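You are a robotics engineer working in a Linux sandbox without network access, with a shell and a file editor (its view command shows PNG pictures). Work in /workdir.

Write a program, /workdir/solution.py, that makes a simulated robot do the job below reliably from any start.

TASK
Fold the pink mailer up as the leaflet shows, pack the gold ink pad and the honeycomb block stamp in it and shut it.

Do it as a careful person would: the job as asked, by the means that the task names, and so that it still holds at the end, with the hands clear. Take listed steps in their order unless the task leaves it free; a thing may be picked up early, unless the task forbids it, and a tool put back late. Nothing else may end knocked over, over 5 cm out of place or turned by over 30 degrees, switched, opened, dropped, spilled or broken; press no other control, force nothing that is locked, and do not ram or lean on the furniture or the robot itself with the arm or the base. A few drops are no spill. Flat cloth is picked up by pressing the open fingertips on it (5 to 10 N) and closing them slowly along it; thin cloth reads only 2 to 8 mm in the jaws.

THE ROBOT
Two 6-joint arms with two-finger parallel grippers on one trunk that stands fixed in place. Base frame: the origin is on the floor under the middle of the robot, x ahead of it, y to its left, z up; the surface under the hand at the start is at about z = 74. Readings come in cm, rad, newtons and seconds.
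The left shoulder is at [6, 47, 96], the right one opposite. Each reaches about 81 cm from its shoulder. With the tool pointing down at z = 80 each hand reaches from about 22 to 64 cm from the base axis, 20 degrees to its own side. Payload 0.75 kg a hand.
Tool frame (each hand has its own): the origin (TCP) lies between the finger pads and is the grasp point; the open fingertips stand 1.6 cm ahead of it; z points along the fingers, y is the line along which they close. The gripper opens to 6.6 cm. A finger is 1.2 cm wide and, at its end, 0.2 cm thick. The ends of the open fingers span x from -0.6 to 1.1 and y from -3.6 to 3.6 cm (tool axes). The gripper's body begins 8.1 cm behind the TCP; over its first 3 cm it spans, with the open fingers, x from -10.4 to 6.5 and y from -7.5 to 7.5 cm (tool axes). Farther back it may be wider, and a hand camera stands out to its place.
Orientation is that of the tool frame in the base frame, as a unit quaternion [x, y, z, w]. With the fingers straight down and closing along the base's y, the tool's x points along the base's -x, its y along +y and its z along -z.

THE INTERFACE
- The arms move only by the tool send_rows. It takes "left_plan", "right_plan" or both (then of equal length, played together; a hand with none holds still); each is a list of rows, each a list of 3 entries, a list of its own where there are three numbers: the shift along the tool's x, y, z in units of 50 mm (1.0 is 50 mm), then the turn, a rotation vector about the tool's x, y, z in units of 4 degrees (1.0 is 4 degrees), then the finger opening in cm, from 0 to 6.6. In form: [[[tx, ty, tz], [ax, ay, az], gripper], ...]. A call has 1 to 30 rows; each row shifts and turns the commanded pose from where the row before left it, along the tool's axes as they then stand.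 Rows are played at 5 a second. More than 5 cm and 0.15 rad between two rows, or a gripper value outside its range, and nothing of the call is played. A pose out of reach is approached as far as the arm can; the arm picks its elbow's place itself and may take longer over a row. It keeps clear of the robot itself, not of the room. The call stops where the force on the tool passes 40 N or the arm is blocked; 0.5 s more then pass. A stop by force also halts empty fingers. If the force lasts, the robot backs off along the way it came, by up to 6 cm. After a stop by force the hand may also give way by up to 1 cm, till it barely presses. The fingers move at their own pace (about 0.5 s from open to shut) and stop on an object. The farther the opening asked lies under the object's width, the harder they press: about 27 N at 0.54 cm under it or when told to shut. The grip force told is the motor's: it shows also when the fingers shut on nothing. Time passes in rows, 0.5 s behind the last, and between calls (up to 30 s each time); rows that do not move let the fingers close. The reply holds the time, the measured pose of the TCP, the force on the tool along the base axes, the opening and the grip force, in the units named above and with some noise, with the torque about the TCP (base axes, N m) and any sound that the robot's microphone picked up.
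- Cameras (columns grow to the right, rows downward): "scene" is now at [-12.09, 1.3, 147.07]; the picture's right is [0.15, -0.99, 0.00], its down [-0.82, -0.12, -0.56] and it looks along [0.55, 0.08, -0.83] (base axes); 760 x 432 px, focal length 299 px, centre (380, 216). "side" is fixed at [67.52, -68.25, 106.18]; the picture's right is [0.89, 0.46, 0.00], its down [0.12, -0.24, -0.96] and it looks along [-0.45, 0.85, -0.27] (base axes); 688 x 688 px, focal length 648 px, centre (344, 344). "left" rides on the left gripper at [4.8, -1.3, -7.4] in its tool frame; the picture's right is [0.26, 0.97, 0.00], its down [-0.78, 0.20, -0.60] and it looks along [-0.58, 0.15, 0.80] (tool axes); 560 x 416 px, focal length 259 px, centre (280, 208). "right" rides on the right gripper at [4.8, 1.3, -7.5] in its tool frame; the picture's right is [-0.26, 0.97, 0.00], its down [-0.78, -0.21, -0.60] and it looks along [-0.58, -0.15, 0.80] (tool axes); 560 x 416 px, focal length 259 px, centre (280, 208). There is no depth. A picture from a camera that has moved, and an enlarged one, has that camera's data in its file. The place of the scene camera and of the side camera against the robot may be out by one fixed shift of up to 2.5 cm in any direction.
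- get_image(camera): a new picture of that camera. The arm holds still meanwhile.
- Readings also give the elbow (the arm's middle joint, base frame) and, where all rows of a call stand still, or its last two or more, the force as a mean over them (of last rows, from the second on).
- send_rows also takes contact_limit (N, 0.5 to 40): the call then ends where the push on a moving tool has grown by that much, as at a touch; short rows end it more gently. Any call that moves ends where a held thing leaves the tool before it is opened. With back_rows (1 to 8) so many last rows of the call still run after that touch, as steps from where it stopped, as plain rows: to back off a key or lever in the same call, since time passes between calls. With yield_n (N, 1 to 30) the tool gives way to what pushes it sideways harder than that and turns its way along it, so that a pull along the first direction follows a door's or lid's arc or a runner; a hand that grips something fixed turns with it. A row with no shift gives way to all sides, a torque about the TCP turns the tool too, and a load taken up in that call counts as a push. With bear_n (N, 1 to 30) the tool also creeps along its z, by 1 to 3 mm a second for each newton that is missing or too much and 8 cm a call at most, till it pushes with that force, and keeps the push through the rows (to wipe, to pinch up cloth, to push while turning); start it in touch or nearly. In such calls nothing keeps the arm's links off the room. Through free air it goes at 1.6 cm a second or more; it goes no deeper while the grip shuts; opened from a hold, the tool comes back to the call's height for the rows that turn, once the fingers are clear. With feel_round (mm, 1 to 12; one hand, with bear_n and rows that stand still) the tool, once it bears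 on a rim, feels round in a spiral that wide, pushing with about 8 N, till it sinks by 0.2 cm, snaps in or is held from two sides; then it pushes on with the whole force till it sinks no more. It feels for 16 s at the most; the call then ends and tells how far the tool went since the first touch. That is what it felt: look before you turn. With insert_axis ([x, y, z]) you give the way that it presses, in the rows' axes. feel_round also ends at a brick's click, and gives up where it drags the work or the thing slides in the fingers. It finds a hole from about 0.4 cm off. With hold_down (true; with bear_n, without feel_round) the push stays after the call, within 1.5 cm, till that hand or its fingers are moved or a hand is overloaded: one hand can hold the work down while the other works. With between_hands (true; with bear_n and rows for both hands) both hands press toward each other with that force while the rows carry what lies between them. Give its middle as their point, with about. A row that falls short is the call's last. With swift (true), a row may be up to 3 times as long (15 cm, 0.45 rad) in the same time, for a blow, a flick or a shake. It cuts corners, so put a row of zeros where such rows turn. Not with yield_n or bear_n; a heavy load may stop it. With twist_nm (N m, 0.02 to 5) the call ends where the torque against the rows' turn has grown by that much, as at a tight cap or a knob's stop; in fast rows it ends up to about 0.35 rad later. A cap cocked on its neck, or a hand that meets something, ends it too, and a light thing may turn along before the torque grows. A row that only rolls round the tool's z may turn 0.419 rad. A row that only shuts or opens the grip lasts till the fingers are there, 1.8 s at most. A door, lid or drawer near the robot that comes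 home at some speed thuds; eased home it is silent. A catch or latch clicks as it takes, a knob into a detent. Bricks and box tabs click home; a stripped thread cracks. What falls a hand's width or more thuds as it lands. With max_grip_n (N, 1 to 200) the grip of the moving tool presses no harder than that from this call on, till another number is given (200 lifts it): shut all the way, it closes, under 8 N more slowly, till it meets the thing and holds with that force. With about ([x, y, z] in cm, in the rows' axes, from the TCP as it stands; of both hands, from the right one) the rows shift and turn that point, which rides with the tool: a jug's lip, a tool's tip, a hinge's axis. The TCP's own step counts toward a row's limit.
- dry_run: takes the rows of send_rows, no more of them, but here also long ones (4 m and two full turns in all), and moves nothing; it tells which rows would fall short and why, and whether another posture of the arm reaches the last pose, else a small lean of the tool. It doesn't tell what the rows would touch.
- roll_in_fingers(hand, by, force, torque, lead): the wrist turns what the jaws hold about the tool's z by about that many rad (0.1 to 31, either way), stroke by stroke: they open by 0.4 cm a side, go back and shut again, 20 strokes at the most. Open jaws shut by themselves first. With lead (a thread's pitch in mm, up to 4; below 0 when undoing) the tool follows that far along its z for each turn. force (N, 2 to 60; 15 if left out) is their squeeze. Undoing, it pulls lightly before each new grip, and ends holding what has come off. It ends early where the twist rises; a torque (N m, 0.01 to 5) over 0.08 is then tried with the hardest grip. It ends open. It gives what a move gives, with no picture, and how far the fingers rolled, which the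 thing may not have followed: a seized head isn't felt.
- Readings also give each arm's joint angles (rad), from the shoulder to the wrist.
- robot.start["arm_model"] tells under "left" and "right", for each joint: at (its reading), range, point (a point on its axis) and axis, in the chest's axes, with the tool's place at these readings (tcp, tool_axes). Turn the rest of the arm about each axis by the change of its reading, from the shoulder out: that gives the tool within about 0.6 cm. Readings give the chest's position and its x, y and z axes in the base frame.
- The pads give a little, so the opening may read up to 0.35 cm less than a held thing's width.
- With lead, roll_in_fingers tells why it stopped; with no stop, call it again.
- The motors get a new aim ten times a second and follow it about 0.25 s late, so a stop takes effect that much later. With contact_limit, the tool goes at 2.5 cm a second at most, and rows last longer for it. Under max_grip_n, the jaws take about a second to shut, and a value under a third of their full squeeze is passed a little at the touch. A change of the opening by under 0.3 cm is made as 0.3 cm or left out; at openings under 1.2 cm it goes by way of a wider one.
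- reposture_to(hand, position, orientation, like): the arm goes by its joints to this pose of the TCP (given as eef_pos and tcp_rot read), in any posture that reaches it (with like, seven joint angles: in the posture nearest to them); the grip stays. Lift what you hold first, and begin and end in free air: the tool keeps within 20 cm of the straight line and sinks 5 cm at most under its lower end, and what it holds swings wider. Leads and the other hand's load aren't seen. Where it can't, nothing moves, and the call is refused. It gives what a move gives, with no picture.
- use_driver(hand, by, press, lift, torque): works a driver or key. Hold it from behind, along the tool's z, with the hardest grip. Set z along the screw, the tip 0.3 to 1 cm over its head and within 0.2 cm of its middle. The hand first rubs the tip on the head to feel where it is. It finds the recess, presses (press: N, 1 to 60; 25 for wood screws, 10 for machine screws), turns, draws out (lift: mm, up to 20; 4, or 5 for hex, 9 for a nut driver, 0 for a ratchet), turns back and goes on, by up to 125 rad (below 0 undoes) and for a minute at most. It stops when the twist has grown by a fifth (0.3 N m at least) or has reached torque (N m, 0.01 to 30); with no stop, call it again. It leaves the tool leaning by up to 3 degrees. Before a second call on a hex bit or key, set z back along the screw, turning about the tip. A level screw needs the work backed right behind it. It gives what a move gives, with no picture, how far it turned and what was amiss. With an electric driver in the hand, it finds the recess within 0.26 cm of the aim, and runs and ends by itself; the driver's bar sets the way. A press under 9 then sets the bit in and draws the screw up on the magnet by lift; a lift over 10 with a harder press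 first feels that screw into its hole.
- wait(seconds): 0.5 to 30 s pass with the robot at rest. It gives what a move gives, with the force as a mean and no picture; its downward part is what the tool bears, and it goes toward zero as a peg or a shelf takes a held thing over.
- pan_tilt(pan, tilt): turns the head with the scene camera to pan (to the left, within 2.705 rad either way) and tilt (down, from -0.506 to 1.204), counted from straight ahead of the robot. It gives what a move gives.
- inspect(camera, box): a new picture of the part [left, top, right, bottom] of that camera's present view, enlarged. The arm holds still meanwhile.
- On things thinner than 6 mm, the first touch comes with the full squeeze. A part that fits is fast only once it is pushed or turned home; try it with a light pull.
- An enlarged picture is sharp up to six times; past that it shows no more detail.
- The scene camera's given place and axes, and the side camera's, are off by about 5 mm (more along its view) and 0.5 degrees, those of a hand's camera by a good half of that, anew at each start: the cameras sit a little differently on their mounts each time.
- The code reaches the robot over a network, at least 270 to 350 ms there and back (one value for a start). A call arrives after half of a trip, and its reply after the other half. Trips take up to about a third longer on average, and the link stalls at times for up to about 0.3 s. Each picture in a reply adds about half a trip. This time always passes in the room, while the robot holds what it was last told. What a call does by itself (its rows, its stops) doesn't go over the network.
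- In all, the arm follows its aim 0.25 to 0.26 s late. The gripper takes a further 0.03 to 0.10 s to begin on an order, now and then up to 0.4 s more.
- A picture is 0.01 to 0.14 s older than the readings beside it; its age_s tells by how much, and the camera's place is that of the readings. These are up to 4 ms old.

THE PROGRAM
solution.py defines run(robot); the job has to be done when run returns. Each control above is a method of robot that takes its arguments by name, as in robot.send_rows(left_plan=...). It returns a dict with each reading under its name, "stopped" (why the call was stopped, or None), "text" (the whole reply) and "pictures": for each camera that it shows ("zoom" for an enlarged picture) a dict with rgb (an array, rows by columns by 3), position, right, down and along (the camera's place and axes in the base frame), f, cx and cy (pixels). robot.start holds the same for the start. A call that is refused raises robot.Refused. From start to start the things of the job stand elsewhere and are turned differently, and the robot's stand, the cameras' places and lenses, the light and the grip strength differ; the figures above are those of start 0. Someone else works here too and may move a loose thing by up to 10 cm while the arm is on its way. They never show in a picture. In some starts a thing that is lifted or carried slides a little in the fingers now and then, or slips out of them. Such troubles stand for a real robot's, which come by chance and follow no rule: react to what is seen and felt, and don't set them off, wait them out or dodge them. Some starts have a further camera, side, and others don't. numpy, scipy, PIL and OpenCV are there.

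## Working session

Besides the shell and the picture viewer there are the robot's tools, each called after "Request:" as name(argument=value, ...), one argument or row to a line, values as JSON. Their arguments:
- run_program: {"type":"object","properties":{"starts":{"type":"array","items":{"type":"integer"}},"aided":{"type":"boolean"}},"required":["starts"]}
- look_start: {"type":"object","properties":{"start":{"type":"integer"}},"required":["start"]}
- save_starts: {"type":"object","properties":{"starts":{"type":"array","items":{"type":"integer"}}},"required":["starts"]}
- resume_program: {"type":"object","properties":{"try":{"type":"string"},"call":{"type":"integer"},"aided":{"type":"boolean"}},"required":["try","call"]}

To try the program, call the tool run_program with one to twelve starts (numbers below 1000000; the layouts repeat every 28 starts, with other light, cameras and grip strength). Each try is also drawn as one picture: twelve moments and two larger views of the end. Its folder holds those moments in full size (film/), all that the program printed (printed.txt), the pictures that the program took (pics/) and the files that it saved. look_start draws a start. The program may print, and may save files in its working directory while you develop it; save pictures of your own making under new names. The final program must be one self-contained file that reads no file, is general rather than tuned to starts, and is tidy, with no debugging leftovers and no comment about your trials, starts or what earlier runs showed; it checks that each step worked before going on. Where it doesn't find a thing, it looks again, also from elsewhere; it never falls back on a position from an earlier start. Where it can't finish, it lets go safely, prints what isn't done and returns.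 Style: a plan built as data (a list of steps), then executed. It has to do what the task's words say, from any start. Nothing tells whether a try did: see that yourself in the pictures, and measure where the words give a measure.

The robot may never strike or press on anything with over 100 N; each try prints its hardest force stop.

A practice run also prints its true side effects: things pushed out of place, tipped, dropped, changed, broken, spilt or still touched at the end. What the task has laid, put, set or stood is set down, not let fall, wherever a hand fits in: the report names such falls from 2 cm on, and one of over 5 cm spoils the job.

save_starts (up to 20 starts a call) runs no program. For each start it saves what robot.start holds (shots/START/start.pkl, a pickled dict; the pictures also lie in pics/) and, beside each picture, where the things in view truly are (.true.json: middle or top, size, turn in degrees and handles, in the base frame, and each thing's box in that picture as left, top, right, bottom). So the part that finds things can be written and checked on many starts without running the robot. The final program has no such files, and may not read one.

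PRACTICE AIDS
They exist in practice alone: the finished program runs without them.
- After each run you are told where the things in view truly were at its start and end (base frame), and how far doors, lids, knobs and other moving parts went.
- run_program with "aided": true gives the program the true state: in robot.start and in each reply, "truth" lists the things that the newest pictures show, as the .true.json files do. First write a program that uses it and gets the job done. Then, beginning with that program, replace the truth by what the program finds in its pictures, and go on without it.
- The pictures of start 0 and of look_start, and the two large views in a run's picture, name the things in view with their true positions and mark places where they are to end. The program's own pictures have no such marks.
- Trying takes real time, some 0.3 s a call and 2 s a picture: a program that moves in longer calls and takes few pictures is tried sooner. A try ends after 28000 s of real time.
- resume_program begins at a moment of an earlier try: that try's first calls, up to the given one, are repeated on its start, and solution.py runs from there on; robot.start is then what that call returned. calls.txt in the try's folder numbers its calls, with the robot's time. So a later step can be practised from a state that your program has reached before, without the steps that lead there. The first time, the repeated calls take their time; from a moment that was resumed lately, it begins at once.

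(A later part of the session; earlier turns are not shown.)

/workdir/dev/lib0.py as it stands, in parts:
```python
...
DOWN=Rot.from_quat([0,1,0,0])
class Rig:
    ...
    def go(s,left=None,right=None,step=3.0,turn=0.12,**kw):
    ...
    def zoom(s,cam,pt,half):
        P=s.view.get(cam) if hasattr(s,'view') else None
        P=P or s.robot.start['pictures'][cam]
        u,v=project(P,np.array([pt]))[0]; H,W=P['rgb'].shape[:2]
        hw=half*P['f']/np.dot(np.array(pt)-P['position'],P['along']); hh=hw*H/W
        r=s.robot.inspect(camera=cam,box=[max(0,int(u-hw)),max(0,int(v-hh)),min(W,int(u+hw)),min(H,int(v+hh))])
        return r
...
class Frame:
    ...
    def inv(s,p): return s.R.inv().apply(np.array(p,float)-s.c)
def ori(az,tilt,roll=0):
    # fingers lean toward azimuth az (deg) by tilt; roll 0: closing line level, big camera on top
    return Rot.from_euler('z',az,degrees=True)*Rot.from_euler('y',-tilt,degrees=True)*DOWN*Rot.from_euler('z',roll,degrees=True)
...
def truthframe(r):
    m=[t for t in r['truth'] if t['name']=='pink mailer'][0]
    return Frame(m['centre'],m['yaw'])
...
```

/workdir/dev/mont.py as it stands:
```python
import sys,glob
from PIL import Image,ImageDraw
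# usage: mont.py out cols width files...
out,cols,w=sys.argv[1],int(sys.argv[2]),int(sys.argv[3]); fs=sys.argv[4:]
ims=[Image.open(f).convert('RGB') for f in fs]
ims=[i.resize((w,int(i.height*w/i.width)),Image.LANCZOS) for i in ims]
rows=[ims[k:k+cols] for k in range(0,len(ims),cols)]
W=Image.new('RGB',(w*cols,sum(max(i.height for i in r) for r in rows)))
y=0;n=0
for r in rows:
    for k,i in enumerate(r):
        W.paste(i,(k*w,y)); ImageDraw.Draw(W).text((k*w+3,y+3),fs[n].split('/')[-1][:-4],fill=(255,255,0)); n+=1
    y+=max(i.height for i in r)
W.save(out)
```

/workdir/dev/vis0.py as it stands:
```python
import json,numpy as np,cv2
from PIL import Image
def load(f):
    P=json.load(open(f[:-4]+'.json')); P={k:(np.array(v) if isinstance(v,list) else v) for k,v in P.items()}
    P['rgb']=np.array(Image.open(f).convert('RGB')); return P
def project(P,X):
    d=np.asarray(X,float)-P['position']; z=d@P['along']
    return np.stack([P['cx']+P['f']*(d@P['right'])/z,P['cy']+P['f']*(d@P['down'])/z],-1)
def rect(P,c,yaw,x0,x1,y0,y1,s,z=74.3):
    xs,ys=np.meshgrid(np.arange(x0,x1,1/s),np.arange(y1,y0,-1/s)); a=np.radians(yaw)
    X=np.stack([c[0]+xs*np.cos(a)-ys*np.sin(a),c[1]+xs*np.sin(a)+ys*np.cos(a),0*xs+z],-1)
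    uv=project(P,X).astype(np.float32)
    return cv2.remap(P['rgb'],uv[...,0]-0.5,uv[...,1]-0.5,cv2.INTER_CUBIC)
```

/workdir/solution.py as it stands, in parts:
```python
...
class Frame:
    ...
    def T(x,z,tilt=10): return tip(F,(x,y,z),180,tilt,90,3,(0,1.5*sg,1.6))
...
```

View /workdir/dev/m1.png

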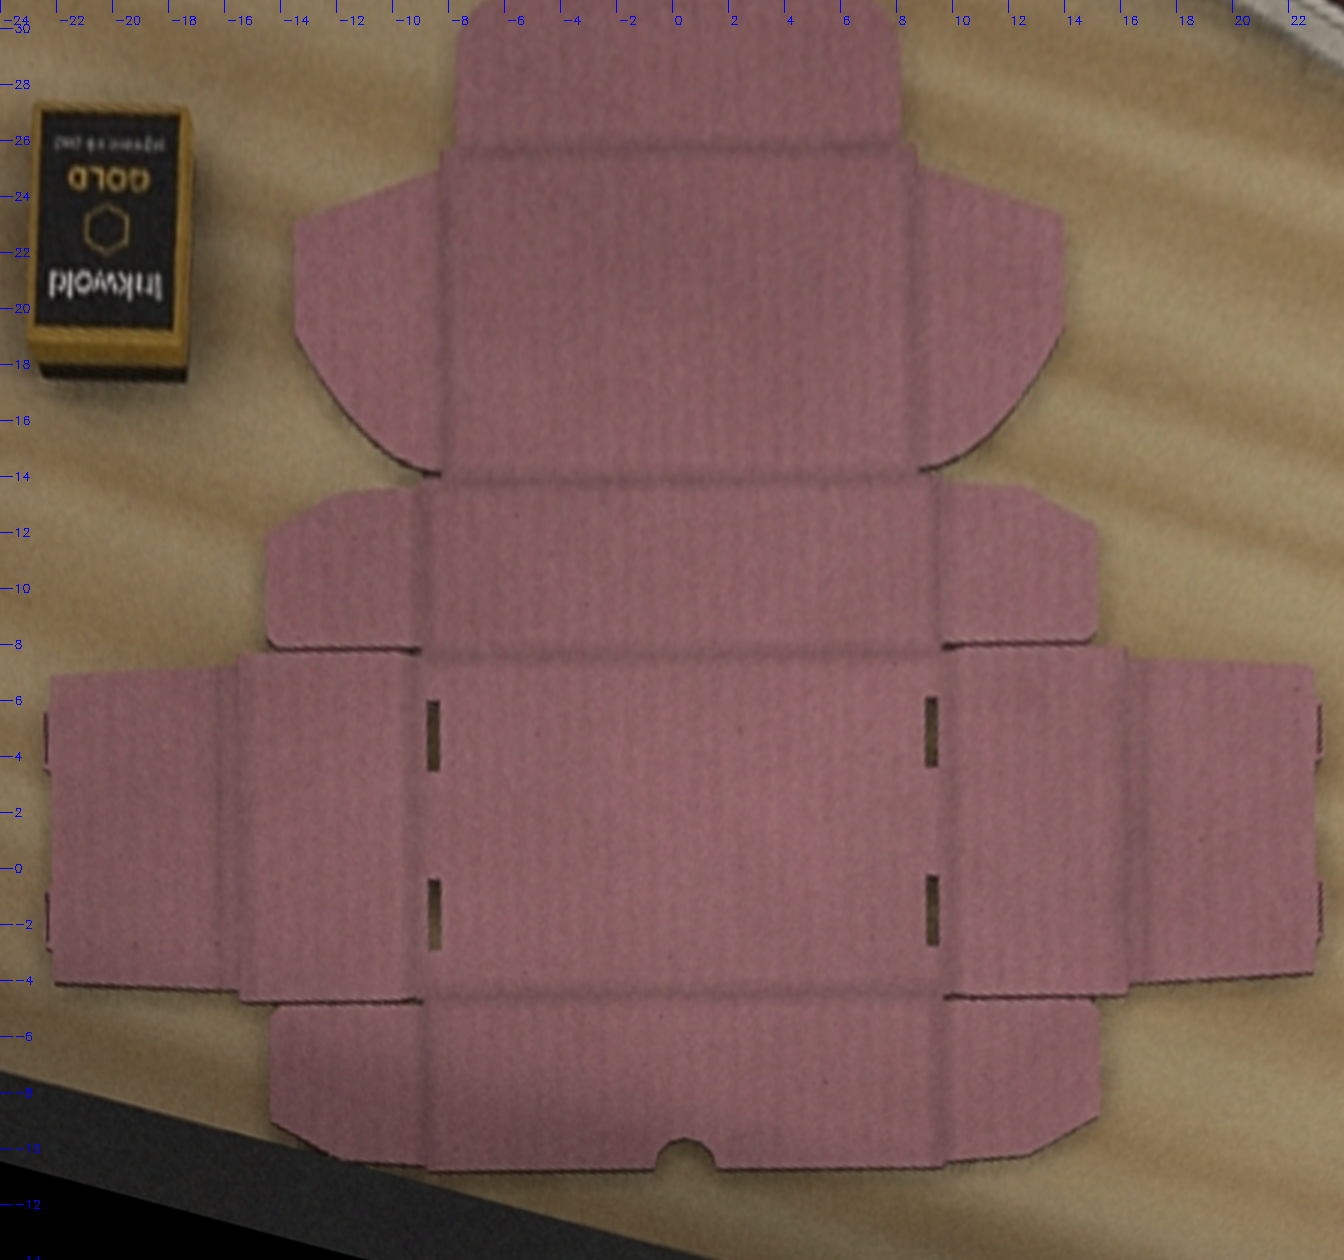

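```bash
cd /workdir; cat > dev/kin.py <<'E'
import numpy as np
from scipy.spatial.transform import Rotation as Rot
J6=[0,1,3,4,5,6]
class Kin:
    def __init__(s,start,h):
        m=start['arm_model'][h]; c=np.array([0,0,96.])
        s.at=np.array(m['at'])[J6]; s.pt=np.array(m['point'])[J6]+c; s.ax=np.array(m['axis'])[J6]; s.ax/=np.linalg.norm(s.ax,axis=1)[:,None]
        s.tcp=np.array(m['tcp'])+c; s.R0=Rot.from_matrix(np.array(m['tool_axes']).T).as_matrix(); s.rng=np.array(m['range'])[J6]
    def fk(s,q):
        R=np.eye(3); t=np.zeros(3); pts=[]; axs=[]
        for j in range(6):
            p=R@s.pt[j]+t; a=R@s.ax[j]; pts.append(p); axs.append(a)
            M=Rot.from_rotvec(a*(q[j]-s.at[j])).as_matrix(); R=M@R; t=M@(t-p)+p
        return R@s.tcp+t,R@s.R0,np.array(pts),np.array(axs)
    def jac(s,q):
        p,R,pts,axs=s.fk(q); return np.vstack([np.cross(axs,p-pts).T,axs.T])
    def ik(s,p,R,q=None):
        q=s.at.copy() if q is None else np.array(q,float); R=R.as_matrix()
        for i in range(60):
            p1,R1,pts,axs=s.fk(q); e=np.r_[p-p1,20*Rot.from_matrix(R@R1.T).as_rotvec()]
            if np.linalg.norm(e)<1e-2: break
            J=np.vstack([np.cross(axs,p1-pts).T,20*axs.T]); d=np.linalg.solve(J.T@J+0.5*np.eye(6),J.T@e)
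            q=np.clip(q+d*min(1,0.3/np.abs(d).max()),s.rng[:,0],s.rng[:,1])
        return q,np.linalg.norm(e)
E
cat > dev/e5.py <<'E'
def run(robot):
    g=Rig(robot); F=truthframe(robot.start); log=[]
    robot.pan_tilt(pan=0,tilt=0.95)
    home={'left':([30,32,100],DOWN,6.6),'right':([30,-32,100],DOWN,6.6)}
    g.go(left=[home['left']],right=[home['right']])
    r=robot.get_image(camera='scene'); g.view={'scene':r['pictures']['scene']}
    r=g.zoom('scene',F.p((0,6,0)),36); log.append(('scene',g.r,r['pictures']['zoom'],r['truth']))
    B=Frame(F.c,-90); rng=np.random.default_rng(1)
    for h,sg in (('left',-1),('right',1)):
        K=Kin(robot.start,h); q=K.at; n=0
        while n<26:
            az=90+sg*rng.uniform(-20,130); tilt=rng.uniform(0,45); roll=rng.choice([0,sg*90,sg*45,-sg*45])
            R=B.R*ori(az,tilt,roll); d=R.apply([-0.35,0,0.93]); aim=F.p((rng.uniform(-6,6),rng.uniform(-2,10),0))
            if d[2]>-0.5: continue
            p=aim+d*rng.uniform(6,18)/d[2]
            q1,e=K.ik(p,R,q); w=p-R.apply([0,0,12])
            if e>0.1 or p[0]<22 or p[0]>52 or (w[0]<27 and w[2]<97) or q1[2]<0.2 or abs(q1[4])<0.25 or np.abs(q1[[3,5]]).max()>2.6: continue
            q=q1; n+=1; p0=g.cmd[h][0]
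            g.go(**{h:[(np.r_[p0[:2],max(p0[2],88)],None,6.6),(np.r_[p[:2],max(p[2],88)],R,6.6),(p,R,6.6)]},step=4,turn=0.14)
            g.r=robot.wait(seconds=0.5)
            r=robot.get_image(camera=h); log.append((h,g.r,r['pictures'][h],r['truth'],g.cmd[h]))
        g.go(**{h:[(g.cmd[h][0]+[0,0,10],None,6.6),home[h]]})
    pickle.dump((robot.start,log),open('log.pkl','wb'))
E
cat dev/lib0.py dev/kin.py dev/e5.py > solution.py
```

```text
(no output)
```

Request:
run_program(
  starts=[14,6,26],
  aided=true,
)

```text
start 14: the program ran to its end; ended at 274 s after 162 calls; force stops 0; side effects: none; picture: runs/008_start14/film.png
truly, at the start (base frame, cm): pink mailer middle [33.6, -3.1, 74.1], turned -103.0 degrees; gold ink pad middle [39.5, 29.9, 74.9], turned 158.0 degrees; pink mailer inside top [33.9, -3.2, 74.3], turned -103.0 degrees; honeycomb block stamp middle [45.9, -37.0, 74.9], turned 93.0 degrees; pink mailer left outer wall middle [36.4, 9.0, 74.1], turned to -0.0 degrees (shut 90.0, open 0.0); pink mailer left wall top middle [37.2, 12.3, 74.1], turned to 0.0 degrees (shut 90.0, open 0.0); pink mailer left front ear middle [27.6, 10.2, 74.1], turned to -0.0 degrees (shut 90.0, open 0.0); pink mailer left inner wall middle [37.9, 15.5, 74.1], turned to 0.0 degrees (shut 90.0, open 0.0); pink mailer left back ear middle [44.8, 6.2, 74.1], turned to 0.0 degrees (shut 90.0, open 0.0); pink mailer front wall middle [24.9, -1.0, 74.1], turned to 0.0 degrees (shut 90.0, open 0.0); pink mailer back wall middle [42.3, -5.1, 74.1], turned to -0.0 degrees (shut 90.0, open 0.0); pink mailer left lid wing middle [53.3, 3.0, 74.1], turned to 0.0 degrees (shut 90.0, open 0.0); pink mailer right wall top middle [30.0, -18.4,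 74.1], turned to 0.0 degrees (shut 90.0, open 0.0); pink mailer right outer wall middle [30.7, -15.2, 74.1], turned to -0.0 degrees (shut 90.0, open 0.0); pink mailer right inner wall middle [29.2, -21.7, 74.1], turned to 0.0 degrees (shut 90.0, open 0.0); pink mailer right back ear middle [39.5, -16.4, 74.1], turned to 0.0 degrees (shut 90.0, open 0.0)
truly, at the end (base frame, cm): pink mailer middle [33.6, -3.1, 74.1], turned -103.0 degrees; gold ink pad middle [39.5, 29.9, 74.9], turned 158.0 degrees; pink mailer inside top [33.9, -3.2, 74.3], turned -103.0 degrees; honeycomb block stamp middle [45.9, -37.0, 74.9], turned 93.0 degrees; pink mailer right inner wall middle [29.2, -21.7, 74.1], turned to 0.0 degrees (shut 90.0, open 0.0); pink mailer right wall top middle [30.0, -18.4, 74.1], turned to 0.0 degrees (shut 90.0, open 0.0); pink mailer right outer wall middle [30.7, -15.2, 74.1], turned to -0.0 degrees (shut 90.0, open 0.0); pink mailer right back ear middle [39.5, -16.4, 74.1], turned to 0.0 degrees (shut 90.0, open 0.0); pink mailer right front ear middle [22.3, -12.4, 74.1], turned to -0.0 degrees (shut 90.0, open 0.0); pink mailer right lid wing middle [48.5, -17.3, 74.1], turned to 0.0 degrees (shut 90.0, open 0.0); pink mailer left front ear middle [27.6, 10.2, 74.1], turned to -0.0 degrees (shut 90.0, open 0.0); pink mailer back wall middle [42.3, -5.1, 74.1], turned to -0.0 degrees (shut 90.0, open 0.0); pink mailer left inner wall middle [37.9, 15.5, 74.1], turned to 0.0 degrees (shut 90.0, open 0.0); pink mailer front wall middle [24.9, -1.0, 74.1], turned to 0.0 degrees (shut 90.0, open 0.0); pink mailer left wall top middle [37.2, 12.3, 74.1], turned to 0.0 degrees (shut 90.0, open 0.0); pink mailer lid middle [50.8, -7.1, 74.1], turned to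 -0.0 degrees (shut 90.0, open 0.0)
truly, parts that move: pink mailer left outer wall turns from 90 (shut) to 0 (open) degrees: -0 at the start, -0 to -0 on the way, -0 at the end; pink mailer left wall top turns from 90 (shut) to 0 (open) degrees: 0 at the start, 0 to 0 on the way, 0 at the end; pink mailer left front ear turns from 90 (shut) to 0 (open) degrees: -0 at the start, -0 to -0 on the way, -0 at the end; pink mailer left inner wall turns from 90 (shut) to 0 (open) degrees: 0 at the start, 0 to 0 on the way, 0 at the end; pink mailer left back ear turns from 90 (shut) to 0 (open) degrees: 0 at the start, 0 to 0 on the way, 0 at the end; pink mailer front wall turns from 90 (shut) to 0 (open) degrees: 0 at the start, 0 to 0 on the way, 0 at the end; pink mailer back wall turns from 90 (shut) to 0 (open) degrees: -0 at the start, -0 to -0 on the way, -0 at the end; pink mailer left lid wing turns from 90 (shut) to 0 (open) degrees: 0 at the start, 0 to 0 on the way, 0 at the end

start 6: the program ran to its end; ended at 260 s after 162 calls; force stops 0; side effects: none; picture: runs/008_start6/film.png
truly, at the start (base frame, cm): pink mailer middle [31.4, -5.1, 74.1], turned -81.0 degrees; gold ink pad middle [39.5, 25.4, 74.9], turned -138.0 degrees; pink mailer inside top [31.7, -5.0, 74.3], turned -81.0 degrees; honeycomb block stamp middle [42.8, -33.5, 74.9], turned 7.0 degrees; pink mailer right wall top middle [33.8, -20.7, 74.1], turned to 0.0 degrees (shut 90.0, open 0.0); pink mailer right outer wall middle [33.3, -17.3, 74.1], turned to -0.0 degrees (shut 90.0, open 0.0); pink mailer right back ear middle [41.9, -15.2, 74.1], turned to 0.0 degrees (shut 90.0, open 0.0); pink mailer right inner wall middle [34.3, -24.0, 74.1],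 turned to 0.0 degrees (shut 90.0, open 0.0); pink mailer left back ear middle [38.2, 7.8, 74.1], turned to 0.0 degrees (shut 90.0, open 0.0); pink mailer left outer wall middle [29.4, 7.1, 74.1], turned to -0.0 degrees (shut 90.0, open 0.0); pink mailer left wall top middle [28.9, 10.5, 74.1], turned to 0.0 degrees (shut 90.0, open 0.0); pink mailer left inner wall middle [28.4, 13.8, 74.1], turned to 0.0 degrees (shut 90.0, open 0.0); pink mailer right front ear middle [24.5, -17.9, 74.1], turned to -0.0 degrees (shut 90.0, open 0.0); pink mailer right lid wing middle [50.6, -12.6, 74.1], turned to 0.0 degrees (shut 90.0, open 0.0); pink mailer back wall middle [40.2, -3.7, 74.1], turned to -0.0 degrees (shut 90.0, open 0.0); pink mailer left lid wing middle [47.3, 8.0, 74.1], turned to 0.0 degrees (shut 90.0, open 0.0)
truly, at the end (base frame, cm): pink mailer middle [31.4, -5.1, 74.1], turned -81.0 degrees; gold ink pad middle [39.5, 25.4, 74.9], turned -138.0 degrees; pink mailer inside top [31.7, -5.0, 74.3], turned -81.0 degrees; honeycomb block stamp middle [42.8, -33.5, 74.9], turned 7.0 degrees; pink mailer right inner wall middle [34.3, -24.0, 74.1], turned to 0.0 degrees (shut 90.0, open 0.0); pink mailer right wall top middle [33.8, -20.7, 74.1], turned to 0.0 degrees (shut 90.0, open 0.0); pink mailer right outer wall middle [33.3, -17.3, 74.1], turned to -0.0 degrees (shut 90.0, open 0.0); pink mailer right front ear middle [24.5, -17.9, 74.1], turned to -0.0 degrees (shut 90.0, open 0.0); pink mailer left inner wall middle [28.4, 13.8, 74.1], turned to 0.0 degrees (shut 90.0, open 0.0); pink mailer right back ear middle [41.9, -15.2, 74.1], turned to 0.0 degrees (shut 90.0, open 0.0); pink mailer left wall top middle [28.9, 10.5, 74.1], turned to 0.0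 degrees (shut 90.0, open 0.0); pink mailer left outer wall middle [29.4, 7.1, 74.1], turned to -0.0 degrees (shut 90.0, open 0.0); pink mailer left back ear middle [38.2, 7.8, 74.1], turned to 0.0 degrees (shut 90.0, open 0.0); pink mailer front wall middle [22.5, -6.5, 74.1], turned to 0.0 degrees (shut 90.0, open 0.0); pink mailer right lid wing middle [50.6, -12.6, 74.1], turned to 0.0 degrees (shut 90.0, open 0.0); pink mailer left front ear middle [20.8, 5.0, 74.1], turned to -0.0 degrees (shut 90.0, open 0.0)
truly, parts that move: pink mailer right wall top turns from 90 (shut) to 0 (open) degrees: 0 at the start, 0 to 0 on the way, 0 at the end; pink mailer right outer wall turns from 90 (shut) to 0 (open) degrees: -0 at the start, -0 to -0 on the way, -0 at the end; pink mailer right back ear turns from 90 (shut) to 0 (open) degrees: 0 at the start, 0 to 0 on the way, 0 at the end; pink mailer right inner wall turns from 90 (shut) to 0 (open) degrees: 0 at the start, 0 to 0 on the way, 0 at the end; pink mailer left back ear turns from 90 (shut) to 0 (open) degrees: 0 at the start, 0 to 0 on the way, 0 at the end; pink mailer left outer wall turns from 90 (shut) to 0 (open) degrees: -0 at the start, -0 to -0 on the way, -0 at the end; pink mailer left wall top turns from 90 (shut) to 0 (open) degrees: 0 at the start, 0 to 0 on the way, 0 at the end; pink mailer left inner wall turns from 90 (shut) to 0 (open) degrees: 0 at the start, 0 to 0 on the way, 0 at the end

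start 26: the program ran to its end; ended at 284 s after 162 calls; force stops 0; side effects: none; picture: runs/008_start26/film.png
truly, at the start (base frame, cm): pink mailer middle [36.3, 9.0, 74.1], turned -75.0 degrees; gold ink pad middle [50.1, 33.1, 74.9], turned 103.0 degrees; pink mailer inside top [36.7, 9.1, 74.3], turned -75.0 degrees; honeycomb block stamp middle [41.5, -29.4, 74.9], turned -62.0 degrees; pink mailer right front ear middle [30.9, -4.5, 74.1], turned to -0.0 degrees (shut 90.0, open 0.0); pink mailer front wall middle [27.7, 6.7, 74.1], turned to 0.0 degrees (shut 90.0, open 0.0); pink mailer right outer wall middle [39.6, -3.0, 74.1], turned to -0.0 degrees (shut 90.0, open 0.0); pink mailer right wall top middle [40.5, -6.2, 74.1], turned to 0.0 degrees (shut 90.0, open 0.0); pink mailer left wall top middle [32.2, 24.2, 74.1], turned to 0.0 degrees (shut 90.0, open 0.0); pink mailer left inner wall middle [31.3, 27.4, 74.1], turned to 0.0 degrees (shut 90.0, open 0.0); pink mailer left outer wall middle [33.1, 21.0, 74.1], turned to -0.0 degrees (shut 90.0, open 0.0); pink mailer right inner wall middle [41.4, -9.4, 74.1], turned to 0.0 degrees (shut 90.0, open 0.0); pink mailer left back ear middle [41.8, 22.5, 74.1], turned to 0.0 degrees (shut 90.0, open 0.0); pink mailer left front ear middle [24.8, 17.9, 74.1], turned to -0.0 degrees (shut 90.0, open 0.0); pink mailer right back ear middle [47.9, 0.1, 74.1], turned to 0.0 degrees (shut 90.0, open 0.0); pink mailer left lid wing middle [50.8, 23.8, 74.1], turned to 0.0 degrees (shut 90.0, open 0.0)
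truly, at the end (base frame, cm): pink mailer middle [36.3, 9.0, 74.1], turned -75.0 degrees; gold ink pad middle [50.1, 33.1, 74.9], turned 103.0 degrees; pink mailer inside top [36.7, 9.1, 74.3], turned -75.0 degrees; honeycomb block stamp middle [41.5, -29.4, 74.9], turned -62.0 degrees; pink mailer left inner wall middle [31.3, 27.4, 74.1], turned to 0.0 degrees (shut 90.0, open 0.0); pink mailer left wall top middle [32.2, 24.2, 74.1], turned to 0.0 degrees (shut 90.0, open 0.0); pink mailer left outer wall middle [33.1, 21.0, 74.1], turned to -0.0 degrees (shut 90.0, open 0.0); pink mailer right inner wall middle [41.4, -9.4, 74.1], turned to 0.0 degrees (shut 90.0, open 0.0); pink mailer left back ear middle [41.8, 22.5, 74.1], turned to 0.0 degrees (shut 90.0, open 0.0); pink mailer right front ear middle [30.9, -4.5, 74.1], turned to -0.0 degrees (shut 90.0, open 0.0); pink mailer left front ear middle [24.8, 17.9, 74.1], turned to -0.0 degrees (shut 90.0, open 0.0); pink mailer right wall top middle [40.5, -6.2, 74.1], turned to 0.0 degrees (shut 90.0, open 0.0); pink mailer right outer wall middle [39.6, -3.0, 74.1], turned to -0.0 degrees (shut 90.0, open 0.0); pink mailer left lid wing middle [50.8, 23.8, 74.1], turned to 0.0 degrees (shut 90.0, open 0.0); pink mailer back wall middle [45.0, 11.4, 74.1], turned to -0.0 degrees (shut 90.0, open 0.0); pink mailer front wall middle [27.7, 6.7, 74.1], turned to 0.0 degrees (shut 90.0, open 0.0)
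truly, parts that move: pink mailer right front ear turns from 90 (shut) to 0 (open) degrees: -0 at the start, -0 to -0 on the way, -0 at the end; pink mailer front wall turns from 90 (shut) to 0 (open) degrees: 0 at the start, 0 to 0 on the way, 0 at the end; pink mailer right outer wall turns from 90 (shut) to 0 (open) degrees: -0 at the start, -0 to -0 on the way, -0 at the end; pink mailer right wall top turns from 90 (shut) to 0 (open) degrees: 0 at the start, 0 to 0 on the way, 0 at the end; pink mailer left wall top turns from 90 (shut) to 0 (open) degrees: 0 at the start, 0 to 0 on the way, 0 at the end; pink mailer left inner wall turns from 90 (shut) to 0 (open) degrees: 0 at the start, 0 to 0 on the way, 0 at the end; pink mailer left outer wall turns from 90 (shut) to 0 (open) degrees: -0 at the start, -0 to -0 on the way, -0 at the end; pink mailer right inner wall turns from 90 (shut) to 0 (open) degrees: 0 at the start, 0 to 0 on the way, 0 at the end
```

```bash
cd /workdir; ls runs/008_start14; cd runs/008_start14/pics; python3 /workdir/dev/mont.py /workdir/dev/m1.png 5 300 $(ls *left.png | sed -n 2,11p) $(ls *right.png | sed -n 2,6p)
```

```text
calls.txt
film
film.png
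log.pkl
pics
printed.txt
solution.py
```

View /workdir/dev/m1.png

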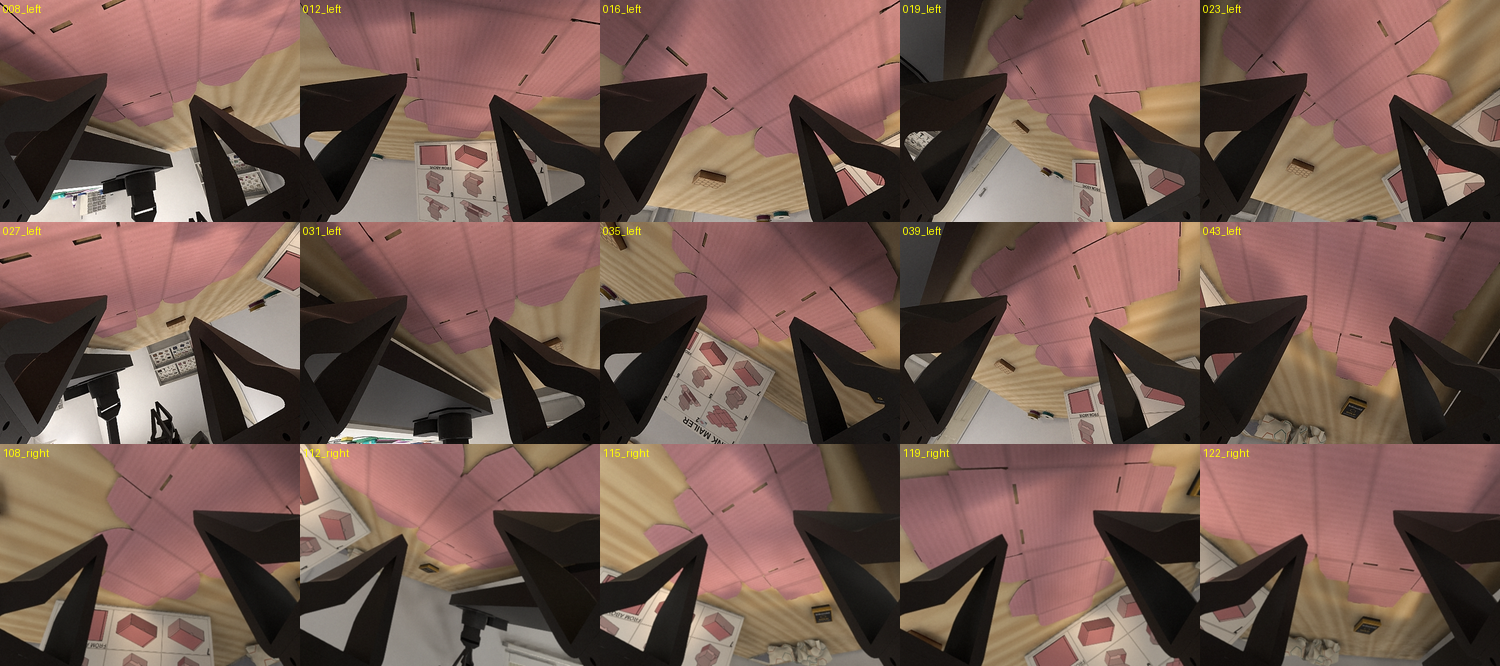

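```bash
cd /workdir/dev; cat >> vis0.py <<'E'
from scipy.spatial.transform import Rotation as Rot
from scipy.optimize import least_squares
from scipy.ndimage import map_coordinates
T=0.3
HALF=[(0,-10.87),(0.54,-11.01),(0.94,-11.41),(1.08,-11.95),(9.0,-11.95),(9.0,-11.8),(12.0,-11.55),(14.4,-10.25),(14.4,-6.45),(14.1,-6.15),
      (15.43,-6.02),(15.43,-5.67),(16.1,-5.67),(21.97,-5.38),(21.97,5.38),(16.1,5.67),(15.43,5.67),(15.43,6.02),(14.1,6.15),(14.4,6.45),(14.4,10.25),(12,11.55),(9,11.8),
      (8.25,12.25),(9.35,12.6),(10.75,13.5),(12.15,15.25),(13.35,17.3),(13.35,21.1),(8.25,22.9),(8.25,23.46),(7.75,23.46),(7.75,27),(7.3,28.2),(6.1,28.75),(0,28.75)]
def outline(half=HALF): return np.array(list(half)+[(-x,y) for x,y in half[-2:0:-1]])
SLOTS=[np.array([(x-.22,y-1.22),(x-.22,y+1.22),(x+.22,y+1.22),(x+.22,y-1.22)]) for x in(-8.68,8.68) for y in (-3.12,3.12)]
def edge_samples(polys,ds=0.4):
    P=[];N=[];I=[]
    for pi,poly in enumerate(polys):
        for k,(a,b) in enumerate(zip(poly,np.roll(poly,-1,0))):
            L=np.linalg.norm(b-a); n=int((L-0.2)/ds)
            if n<1: continue
            t=(b-a)/L
            for s in (np.arange(n)+.5)/n: P.append(a+(b-a)*s); N.append([t[1],-t[0]]); I.append((pi,k))
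    return np.array(P),np.array(N),np.array(I)
def chroma(rgb,blur=0.8):
    f=cv2.GaussianBlur(rgb.astype(np.float32),(0,0),blur)+4
    return np.log(f[...,0]/f[...,1]),np.log(f[...,2]/f[...,1]),f.mean(-1)
def toworld(c,yaw,Q):
    Q=np.asarray(Q,float); a=np.radians(yaw)
    return np.stack([c[0]+Q[...,0]*np.cos(a)-Q[...,1]*np.sin(a),c[1]+Q[...,0]*np.sin(a)+Q[...,1]*np.cos(a),74+(Q[...,2] if Q.shape[-1]==3 else T+0*Q[...,0])],-1)
def moved(P,x,about):
    R=Rot.from_rotvec(x[3:]); Q=dict(P)
    Q['position']=R.apply(P['position']-about)+about+x[:3]
    for k in('right','down','along'): Q[k]=R.apply(P[k])
    return Q
E
cat > t2.py <<'E'
from vis0 import *
import pickle
np.set_printoptions(precision=2,suppress=True,linewidth=200)
for s in range(28):
    st=pickle.load(open(f'../shots/{s}/start.pkl','rb')); th={t['name']:t for t in json.load(open(f'../shots/{s}/pics/000_scene.true.json'))['things']}
    m=th['pink mailer']; out=[]
    for cam in ['scene','left','right']:
        P=st['pictures'][cam]; u,v,l=chroma(P['rgb'])
        pk=(u+v>0.25)&(l>35)&(v>-0.2); wd=(v<-0.22)&(l>40)
        out.append('%s pink %.2f %.2f %3d wood %.2f %.2f %3d'%(cam,*[np.median(a[k]) if k.sum()>100 else 0 for k in (pk,wd) for a in (u,v,l)]))
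    print(s,' | '.join(out))
E
python3 t2.py
```

```text
0 scene pink 0.29 0.09 140 wood 0.12 -0.24 134 | left pink 0.30 0.11 132 wood 0.13 -0.23 121 | right pink 0.34 0.09 116 wood 0.15 -0.24 127
1 scene pink 0.33 0.01 138 wood 0.13 -0.28 135 | left pink 0.33 0.03 149 wood 0.13 -0.27 130 | right pink 0.34 0.05 127 wood 0.16 -0.25 150
2 scene pink 0.37 0.04  97 wood 0.17 -0.27  99 | left pink 0.31 0.09 128 wood 0.14 -0.24 117 | right pink 0.34 0.07 112 wood 0.14 -0.24 130
3 scene pink 0.36 0.04 125 wood 0.16 -0.26 129 | left pink 0.35 0.00 136 wood 0.16 -0.31 113 | right pink 0.35 0.03 133 wood 0.14 -0.27 154
4 scene pink 0.32 0.05 107 wood 0.13 -0.26 109 | left pink 0.31 0.05 129 wood 0.13 -0.27 122 | right pink 0.33 0.02 127 wood 0.12 -0.27 146
5 scene pink 0.31 0.08 107 wood 0.11 -0.24 127 | left pink 0.32 0.06 111 wood 0.13 -0.25 100 | right pink 0.34 0.05 117 wood 0.13 -0.25 133
6 scene pink 0.36 0.03 134 wood 0.17 -0.27 129 | left pink 0.36 0.04 115 wood 0.17 -0.28 102 | right pink 0.39 0.03 107 wood 0.18 -0.27 131
7 scene pink 0.29 0.05 146 wood 0.10 -0.26 145 | left pink 0.34 0.01 137 wood 0.16 -0.30 120 | right pink 0.34 0.01 120 wood 0.13 -0.29 139
8 scene pink 0.32 0.05 122 wood 0.13 -0.26 124 | left pink 0.34 0.03 136 wood 0.15 -0.28 133 | right pink 0.34 0.05 120 wood 0.14 -0.25 140
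9 scene pink 0.33 0.03 151 wood 0.14 -0.27 149 | left pink 0.29 0.05 148 wood 0.12 -0.27 131 | right pink 0.33 0.06 127 wood 0.14 -0.24 141
10 scene pink 0.32 0.10 141 wood 0.16 -0.24 123 | left pink 0.33 0.09 126 wood 0.16 -0.25 106 | right pink 0.34 0.10 123 wood 0.15 -0.24 130
11 scene pink 0.32 0.03 152 wood 0.14 -0.27 149 | left pink 0.34 0.03 121 wood 0.16 -0.29 109 | right pink 0.32 0.05 121 wood 0.12 -0.25 134
12 scene pink 0.34 0.01 131 wood 0.13 -0.29 141 | left pink 0.39 -0.03 118 wood 0.20 -0.32 105 | right pink 0.37 -0.01 105 wood 0.17 -0.31 153
13 scene pink 0.31 0.04 156 wood 0.12 -0.26 158 | left pink 0.31 0.06 147 wood 0.13 -0.25 142 | right pink 0.31 0.05 120 wood 0.11 -0.26 142
14 scene pink 0.40 -0.02 143 wood 0.20 -0.29 115 | left pink 0.39 -0.01 123 wood 0.19 -0.30  93 | right pink 0.38 -0.01 119 wood 0.15 -0.27 125
15 scene pink 0.33 0.05 131 wood 0.14 -0.25 139 | left pink 0.28 0.08 120 wood 0.10 -0.25 112 | right pink 0.34 0.03  92 wood 0.13 -0.27 122
16 scene pink 0.33 -0.01 156 wood 0.13 -0.30 140 | left pink 0.35 -0.02 161 wood 0.16 -0.33 147 | right pink 0.32 0.00 139 wood 0.12 -0.28 157
17 scene pink 0.35 0.02 118 wood 0.16 -0.29 117 | left pink 0.34 0.04 138 wood 0.16 -0.27 133 | right pink 0.35 0.04 129 wood 0.14 -0.26 142
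18 scene pink 0.33 0.04 131 wood 0.14 -0.27 128 | left pink 0.30 0.04 126 wood 0.13 -0.27 108 | right pink 0.36 0.02 139 wood 0.16 -0.27 156
19 scene pink 0.49 -0.07 129 wood 0.29 -0.36 135 | left pink 0.32 0.04 138 wood 0.13 -0.27 129 | right pink 0.33 0.04 114 wood 0.12 -0.26 138
20 scene pink 0.33 0.03 144 wood 0.15 -0.27 150 | left pink 0.36 0.01 168 wood 0.18 -0.30 160 | right pink 0.34 0.03 127 wood 0.15 -0.25 144
21 scene pink 0.39 -0.00 110 wood 0.19 -0.32 131 | left pink 0.38 -0.00 115 wood 0.17 -0.31 107 | right pink 0.39 0.04  94 wood 0.18 -0.27 113
22 scene pink 0.33 0.06 119 wood 0.14 -0.26 111 | left pink 0.36 0.01 108 wood 0.17 -0.31  95 | right pink 0.33 0.02 108 wood 0.12 -0.27 134
23 scene pink 0.35 -0.01 167 wood 0.16 -0.30 170 | left pink 0.29 0.02 148 wood 0.12 -0.30 132 | right pink 0.33 0.01 127 wood 0.13 -0.27 151
24 scene pink 0.36 0.02 121 wood 0.16 -0.28 146 | left pink 0.33 0.04 138 wood 0.14 -0.28 133 | right pink 0.34 0.04 126 wood 0.13 -0.26 152
25 scene pink 0.34 0.02 159 wood 0.15 -0.29 159 | left pink 0.33 0.03 143 wood 0.14 -0.28 129 | right pink 0.32 0.09 139 wood 0.14 -0.24 174
26 scene pink 0.32 0.03 136 wood 0.13 -0.27 143 | left pink 0.35 0.02 132 wood 0.17 -0.30 121 | right pink 0.35 0.04 119 wood 0.15 -0.26 135
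27 scene pink 0.35 0.02 145 wood 0.17 -0.29 145 | left pink 0.38 0.01 119 wood 0.19 -0.31 118 | right pink 0.38 0.00 139 wood 0.18 -0.28 156
```

```bash
cd /workdir/dev; cat >> vis0.py <<'E'
def labels(rgb):
    u,v,l=chroma(rgb); k=u+v
    pink=(k>0.2)&(l>50)&(u>0.18); wood=(k<0.05)&(u-v>0.25)&(l>45)
    return k,pink,wood,l
def sample(im,uv,order=1,cval=0.):
    return map_coordinates(im,[uv[...,1]-.5,uv[...,0]-.5],order=order,cval=cval)
def visible(P,X,m=2):
    uv=project(P,X); H,W=P['rgb'].shape[:2]
    return ((X-P['position'])@P['along']>3)&(uv[...,0]>m)&(uv[...,0]<W-m)&(uv[...,1]>m)&(uv[...,1]<H-m)
def find_edges(P,L,X,Xn,rng):
    k,pink,wood,l=L
    a=project(P,X); n=project(P,Xn[0])-a; t=project(P,Xn[1])-a
    m=np.stack([t[:,1],-t[:,0]],1); m/=np.linalg.norm(m,axis=1)[:,None]; m*=np.sign((m*n).sum(1))[:,None]
    s=np.arange(-rng-5,rng+5.01,0.5); uv=a[:,None]+m[:,None]*s[None,:,None]
    pk=sample(pink.astype(np.float32),uv); wd=sample(wood.astype(np.float32),uv)
    f=P['rgb'].astype(np.float32); lin=cv2.GaussianBlur(f[...,0]+f[...,2]-2*f[...,1],(0,0),0.7); g=sample(lin,uv)
    out=np.full(len(X),np.nan); ok=visible(P,X,4)
    for i in np.flatnonzero(ok):
        c=[j for j in range(8,len(s)-10) if pk[i,j]>=.5>pk[i,j+1] and pk[i,j-4:j].min()>.5 and wd[i,j+1:j+16].max()>.5]
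        if not c: continue
        j=min(c,key=lambda j:abs(s[j])); hi=g[i,j-7:j-3].mean(); lo=g[i,j+3:j+7].mean(); mid=(hi+lo)/2
        cs=[q for q in range(j-5,j+5) if g[i,q]>=mid>g[i,q+1]]
        if cs: q=cs[0]; out[i]=s[q]+.5*(g[i,q]-mid)/(g[i,q]-g[i,q+1])
    ok=~np.isnan(out); return ok,a+m*np.nan_to_num(out)[:,None],m
def fit_cam(P,c,yaw,about,half=HALF):
    from scipy.optimize import minimize
    L=labels(P['rgb']); poly=outline(half); E,N,I=edge_samples([poly]+SLOTS,0.3)
    xs,ys=np.meshgrid(np.arange(-26,26,.7),np.arange(-16,33,.7)); G=np.stack([xs.ravel(),ys.ravel()],1)
    d=np.array([cv2.pointPolygonTest(poly.astype(np.float32),(float(a),float(b)),True) for a,b in G]); keep=np.abs(d)<4; GW=toworld(c,yaw,G[keep]); sg=np.sign(d[keep])
    lab=cv2.GaussianBlur(L[1].astype(np.float32)-L[2],(0,0),2); sc=np.r_[[.5]*3,[.05]*3]
    def cost(x):
        Q=moved(P,x*sc,about); v=visible(Q,GW,0); return (np.clip(-sample(lab,project(Q,GW[v]))*sg[v],0,1)).sum()+0.3*x@x
    x=minimize(cost,np.zeros(6),method='Powell',options=dict(xtol=.02,ftol=1e-3)).x*sc
    X=toworld(c,yaw,E); Xn=toworld(c,yaw,E+.05*N),toworld(c,yaw,E+.05*N[:,::-1]*[-1,1])
    for rng in (14,8,4,3):
        ok,e,m=find_edges(moved(P,x,about),L,X,Xn,rng)
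        if ok.sum()<20: return None
        res=lambda x:np.r_[((project(moved(P,x,about),X[ok])-e[ok])*m[ok]).sum(1),x/sc*.3]
        r=least_squares(res,x,loss='soft_l1' if rng>4 else 'cauchy',f_scale=max(.5,rng/6)); x=r.x
    cov=np.linalg.inv(r.jac.T@r.jac)
    return dict(x=x,n=ok.sum(),rms=np.median(np.abs(r.fun[:-6])),sd=np.sqrt(np.diag(cov)),E=E[ok],N=N[ok],I=I[ok],e=e[ok],m=m[ok])
E
cat > t3.py <<'E'
from vis0 import *
import pickle,sys,glob
np.set_printoptions(precision=2,suppress=True,linewidth=200)
out={}
for s in (14,6,26):
    st,log=pickle.load(open(f'../runs/008_start{s}/log.pkl','rb'))
    # precise pose from all parts
    th={}
    for l in log:
        for t in l[3]: th[t['name']]=t
    m=th['pink mailer']; c=np.array(m['centre'][:2]); a=np.array(th['pink mailer right inner wall']['centre'])-th['pink mailer left inner wall']['centre']; yaw=np.degrees(np.arctan2(a[1],a[0]))
    rows=[]
    for l in log[1:]:
        h,r,P=l[:3]; tcp=np.array(r[h+'_eef_pos']); f=fit_cam(P,c,yaw,tcp)
        if f is None: continue
        rows.append((h,r,P,f))
        if s==14: print(h,f['n'],'%.2f'%f['rms'],'dp',f['x'][:3],'sd',f['sd'][:3],'rot',np.degrees(f['x'][3:]),'q',np.array(r[h+'_joint angles'])[[0,1,3,4,5,6]])
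    out[s]=(st,c,yaw,rows,log[0])
pickle.dump(out,open('fits.pkl','wb'))
E
time python3 t3.py
```

```text
left 239 0.26 dp [0.68 0.68 0.6 ] sd [0.12 0.05 0.05] rot [-1.67  1.73  0.87] q [ 0.83  0.62  1.41  0.39  0.85 -1.79]
left 285 0.24 dp [0.11 0.64 0.21] sd [0.04 0.03 0.02] rot [0.02 2.29 1.02] q [ 1.27  0.7   1.21 -0.35  1.02  1.03]
left 168 0.23 dp [0.09 0.55 0.38] sd [0.03 0.05 0.05] rot [-0.73  2.07  0.45] q [ 1.11  1.05  0.64 -0.09  1.34 -0.04]
left 310 0.24 dp [0.32 0.47 0.66] sd [0.05 0.03 0.04] rot [-1.79  1.37  1.13] q [ 0.78  0.26  1.91  0.66  0.79 -0.67]
left 265 0.36 dp [0.03 0.58 0.57] sd [0.05 0.07 0.04] rot [-1.23  2.37 -0.22] q [ 0.99  0.87  0.72 -0.01  1.55 -0.16]
left 228 0.21 dp [1.03 0.66 0.34] sd [0.16 0.08 0.08] rot [-2.11  1.05  1.35] q [ 0.73  0.56  1.74  1.11  0.49 -2.38]
left 225 0.25 dp [0.41 0.71 0.55] sd [0.12 0.09 0.06] rot [-1.6   2.15  0.36] q [ 0.95  0.7   1.06  0.11  1.26 -1.53]
left 287 0.31 dp [0.29 0.73 0.1 ] sd [0.03 0.06 0.04] rot [0.1  1.62 1.98] q [ 1.26  0.39  1.78 -0.63  0.57  1.86]
left 327 0.24 dp [0.09 0.54 0.6 ] sd [0.05 0.04 0.03] rot [-1.42  2.01  0.76] q [ 0.93  0.31  1.66  0.24  1.01 -0.17]
left 232 0.22 dp [ 0.39 -0.02  0.42] sd [0.1  0.04 0.03] rot [-0.42  2.92 -0.16] q [ 1.09  1.03  0.49 -0.15  1.49  2.37]
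left 247 0.27 dp [-0.06  0.35  0.25] sd [0.03 0.05 0.02] rot [-0.06  2.49  1.06] q [ 1.21  0.79  1.06 -0.3   1.2   1.32]
left 174 0.18 dp [0.2  0.07 0.5 ] sd [0.08 0.04 0.05] rot [-0.42  2.8   0.6 ] q [ 1.16  0.87  0.93 -0.15  1.28  2.04]
left 234 0.24 dp [ 0.4   1.09 -0.01] sd [0.07 0.03 0.05] rot [-0.47  1.09  1.99] q [ 0.89  0.23  2.12 -0.27  0.05 -0.19]
left 242 0.25 dp [0.41 1.01 0.06] sd [0.07 0.03 0.06] rot [-0.68  1.21  1.77] q [ 0.88  0.22  2.13  0.08  0.08 -0.56]
left 279 0.26 dp [0.38 0.73 0.06] sd [0.05 0.06 0.13] rot [0.25 1.33 2.36] q [ 1.31 -0.05  2.3  -1.06  0.47  2.64]
left 282 0.23 dp [ 0.59  0.99 -0.05] sd [0.06 0.05 0.04] rot [-0.02  0.87  2.47] q [ 1.19  0.21  2.13 -1.35  0.38  2.06]
left 196 0.32 dp [ 0.28  0.66 -0.1 ] sd [0.11 0.08 0.17] rot [0.69 1.35 1.86] q [ 1.26  0.41  1.73 -0.96  0.69  2.68]
left 179 0.27 dp [0.52 0.02 0.28] sd [0.19 0.17 0.11] rot [-0.43  2.77 -0.08] q [ 1.04  1.02  0.32 -0.51  1.61  2.94]
left 91 0.16 dp [-0.27  0.28  0.15] sd [0.29 0.31 0.09] rot [-0.91  2.3   0.56] q [ 0.92  0.57  1.31 -0.32  1.22  1.08]
left 189 0.22 dp [0.28 0.08 0.54] sd [0.07 0.05 0.04] rot [-1.3   2.55  0.39] q [ 0.93  0.79  0.98 -0.03  1.26  2.11]
left 140 0.27 dp [-0.07  0.12  0.22] sd [0.25 0.29 0.09] rot [0.2  0.62 1.12] q [ 0.9   0.59  1.4  -0.49  0.93  3.02]
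left 148 0.25 dp [-0.3   0.3   0.19] sd [0.08 0.08 0.09] rot [-0.84  1.86  0.41] q [ 0.97  0.75  1.1  -0.26  1.25  1.13]
left 203 0.24 dp [0.17 0.14 0.42] sd [0.12 0.09 0.03] rot [-0.84  2.18  0.17] q [ 1.    0.69  1.02 -0.26  1.25  2.75]
left 215 0.20 dp [-0.1   0.29  0.48] sd [0.05 0.04 0.09] rot [-1.22  1.83  1.01] q [0.74 0.36 1.65 0.08 0.92 0.29]
left 242 0.20 dp [0.02 0.68 0.04] sd [0.07 0.05 0.08] rot [-0.36  1.76  1.68] q [ 0.98  0.12  2.03 -0.38  0.57  0.79]
left 219 0.30 dp [-0.1  -0.5   0.66] sd [0.2  0.22 0.06] rot [-0.15  1.98  0.62] q [0.77 0.37 1.42 0.02 1.15 1.5 ]
right 219 0.25 dp [0.31 0.13 0.04] sd [0.04 0.04 0.08] rot [-0.2  -0.13  1.  ] q [0.8  0.42 1.57 0.04 1.15 0.12]
right 293 0.27 dp [-0.23  0.37  0.15] sd [0.04 0.02 0.05] rot [-0.34  0.08  1.39] q [ 0.46  0.36  1.89  0.77  0.7  -2.31]
right 319 0.27 dp [0.21 0.28 0.35] sd [0.04 0.04 0.03] rot [-0.58 -0.16  0.84] q [ 1.02  0.28  1.76 -0.06  1.05  0.02]
right 307 0.34 dp [0.12 0.2  0.24] sd [0.02 0.03 0.03] rot [-0.21 -0.01  1.32] q [0.87 0.24 1.99 0.4  0.65 0.59]
right 159 0.27 dp [-0.02  0.14  0.29] sd [0.12 0.06 0.1 ] rot [-0.55 -0.07  1.15] q [ 0.86  0.65  1.38  0.01  0.96 -0.88]
right 292 0.30 dp [0.21 0.26 0.45] sd [0.04 0.03 0.06] rot [-0.46 -0.05  0.94] q [ 1.14  0.25  1.86 -0.23  0.79 -0.08]
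right 205 0.22 dp [-0.26  0.06  0.2 ] sd [0.07 0.03 0.03] rot [-0.37 -0.35  0.67] q [ 0.83  0.56  1.38  0.18  1.17 -1.38]
right 314 0.24 dp [0.35 0.23 0.38] sd [0.04 0.04 0.05] rot [-0.44 -0.18  0.92] q [ 1.03 -0.15  2.34 -0.33  0.56  0.66]
right 162 0.28 dp [-0.01  0.13  0.25] sd [0.25 0.13 0.1 ] rot [-0.26  0.04  1.28] q [ 0.73  0.51  1.59  0.54  1.03 -0.87]
right 222 0.32 dp [0.1  0.14 0.23] sd [0.07 0.05 0.05] rot [-0.23  0.08  1.27] q [ 0.81  0.42  1.62  0.37  0.98 -0.49]
right 173 0.34 dp [ 0.36 -0.08  0.28] sd [0.04 0.05 0.03] rot [-0.34 -0.16  0.77] q [ 0.99  0.7   1.29 -0.14  1.04  1.77]
right 286 0.35 dp [0.27 0.12 0.27] sd [0.04 0.04 0.03] rot [-0.24 -0.09  0.95] q [0.98 0.24 1.9  0.17 0.61 1.21]
right 283 0.22 dp [0.43 0.09 0.52] sd [0.04 0.07 0.03] rot [-0.24 -0.35  0.37] q [ 1.28  0.39  1.56 -0.4   1.03  2.02]
right 225 0.27 dp [0.15 0.32 0.31] sd [0.05 0.03 0.03] rot [-0.48 -0.01  1.08] q [ 0.98  0.47  1.77 -0.03  0.66  0.1 ]
right 310 0.19 dp [0.34 0.32 0.5 ] sd [0.03 0.05 0.05] rot [-0.22 -0.26  0.68] q [ 1.31  0.2   1.91 -0.41  1.    0.8 ]
right 215 0.35 dp [-0.15  0.26  0.2 ] sd [0.04 0.03 0.03] rot [-0.71 -0.1   0.95] q [ 0.7   0.64  1.43  0.14  0.96 -1.68]
right 329 0.27 dp [0.07 0.26 0.3 ] sd [0.05 0.03 0.06] rot [-0.27  0.14  1.54] q [ 0.43  0.11  2.08  0.76  0.98 -1.05]
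right 246 0.25 dp [0.33 0.14 0.41] sd [0.03 0.03 0.02] rot [-0.37 -0.13  0.75] q [ 1.1   0.63  1.39 -0.14  0.93  1.35]
right 352 0.30 dp [0.18 0.27 0.36] sd [0.03 0.04 0.04] rot [-0.42 -0.14  1.06] q [ 1.04 -0.09  2.31  0.04  0.45  0.71]
right 233 0.23 dp [-0.41 -0.15  0.28] sd [0.05 0.11 0.04] rot [-0.43 -0.38  0.98] q [ 0.52  0.65  1.41  0.65  0.94 -2.29]
right 246 0.27 dp [0.15 0.4  0.23] sd [0.04 0.02 0.04] rot [-0.71 -0.24  0.88] q [ 0.84  0.46  1.83 -0.2   0.61 -0.16]
right 274 0.17 dp [0.35 0.23 0.4 ] sd [0.03 0.04 0.03] rot [-0.23 -0.1   0.98] q [ 1.13  0.17  1.98 -0.2   0.79  0.73]
right 309 0.24 dp [0.28 0.2  0.47] sd [0.03 0.05 0.05] rot [-0.27 -0.21  0.82] q [ 1.21  0.29  1.74 -0.17  0.93  0.69]
right 232 0.31 dp [0.2  0.15 0.08] sd [0.02 0.03 0.05] rot [-0.02  0.1   1.46] q [0.68 0.49 1.64 0.44 0.93 0.07]
right 291 0.30 dp [0.1  0.32 0.26] sd [0.04 0.04 0.06] rot [-0.01  0.12  1.64] q [ 0.6   0.2   2.09  0.84  0.65 -0.76]
right 268 0.30 dp [0.36 0.11 0.24] sd [0.04 0.04 0.04] rot [-0.35  0.09  1.17] q [0.82 0.27 1.76 0.15 1.03 0.52]
real	0m33.127s
user	0m32.643s
sys	0m0.643s
```

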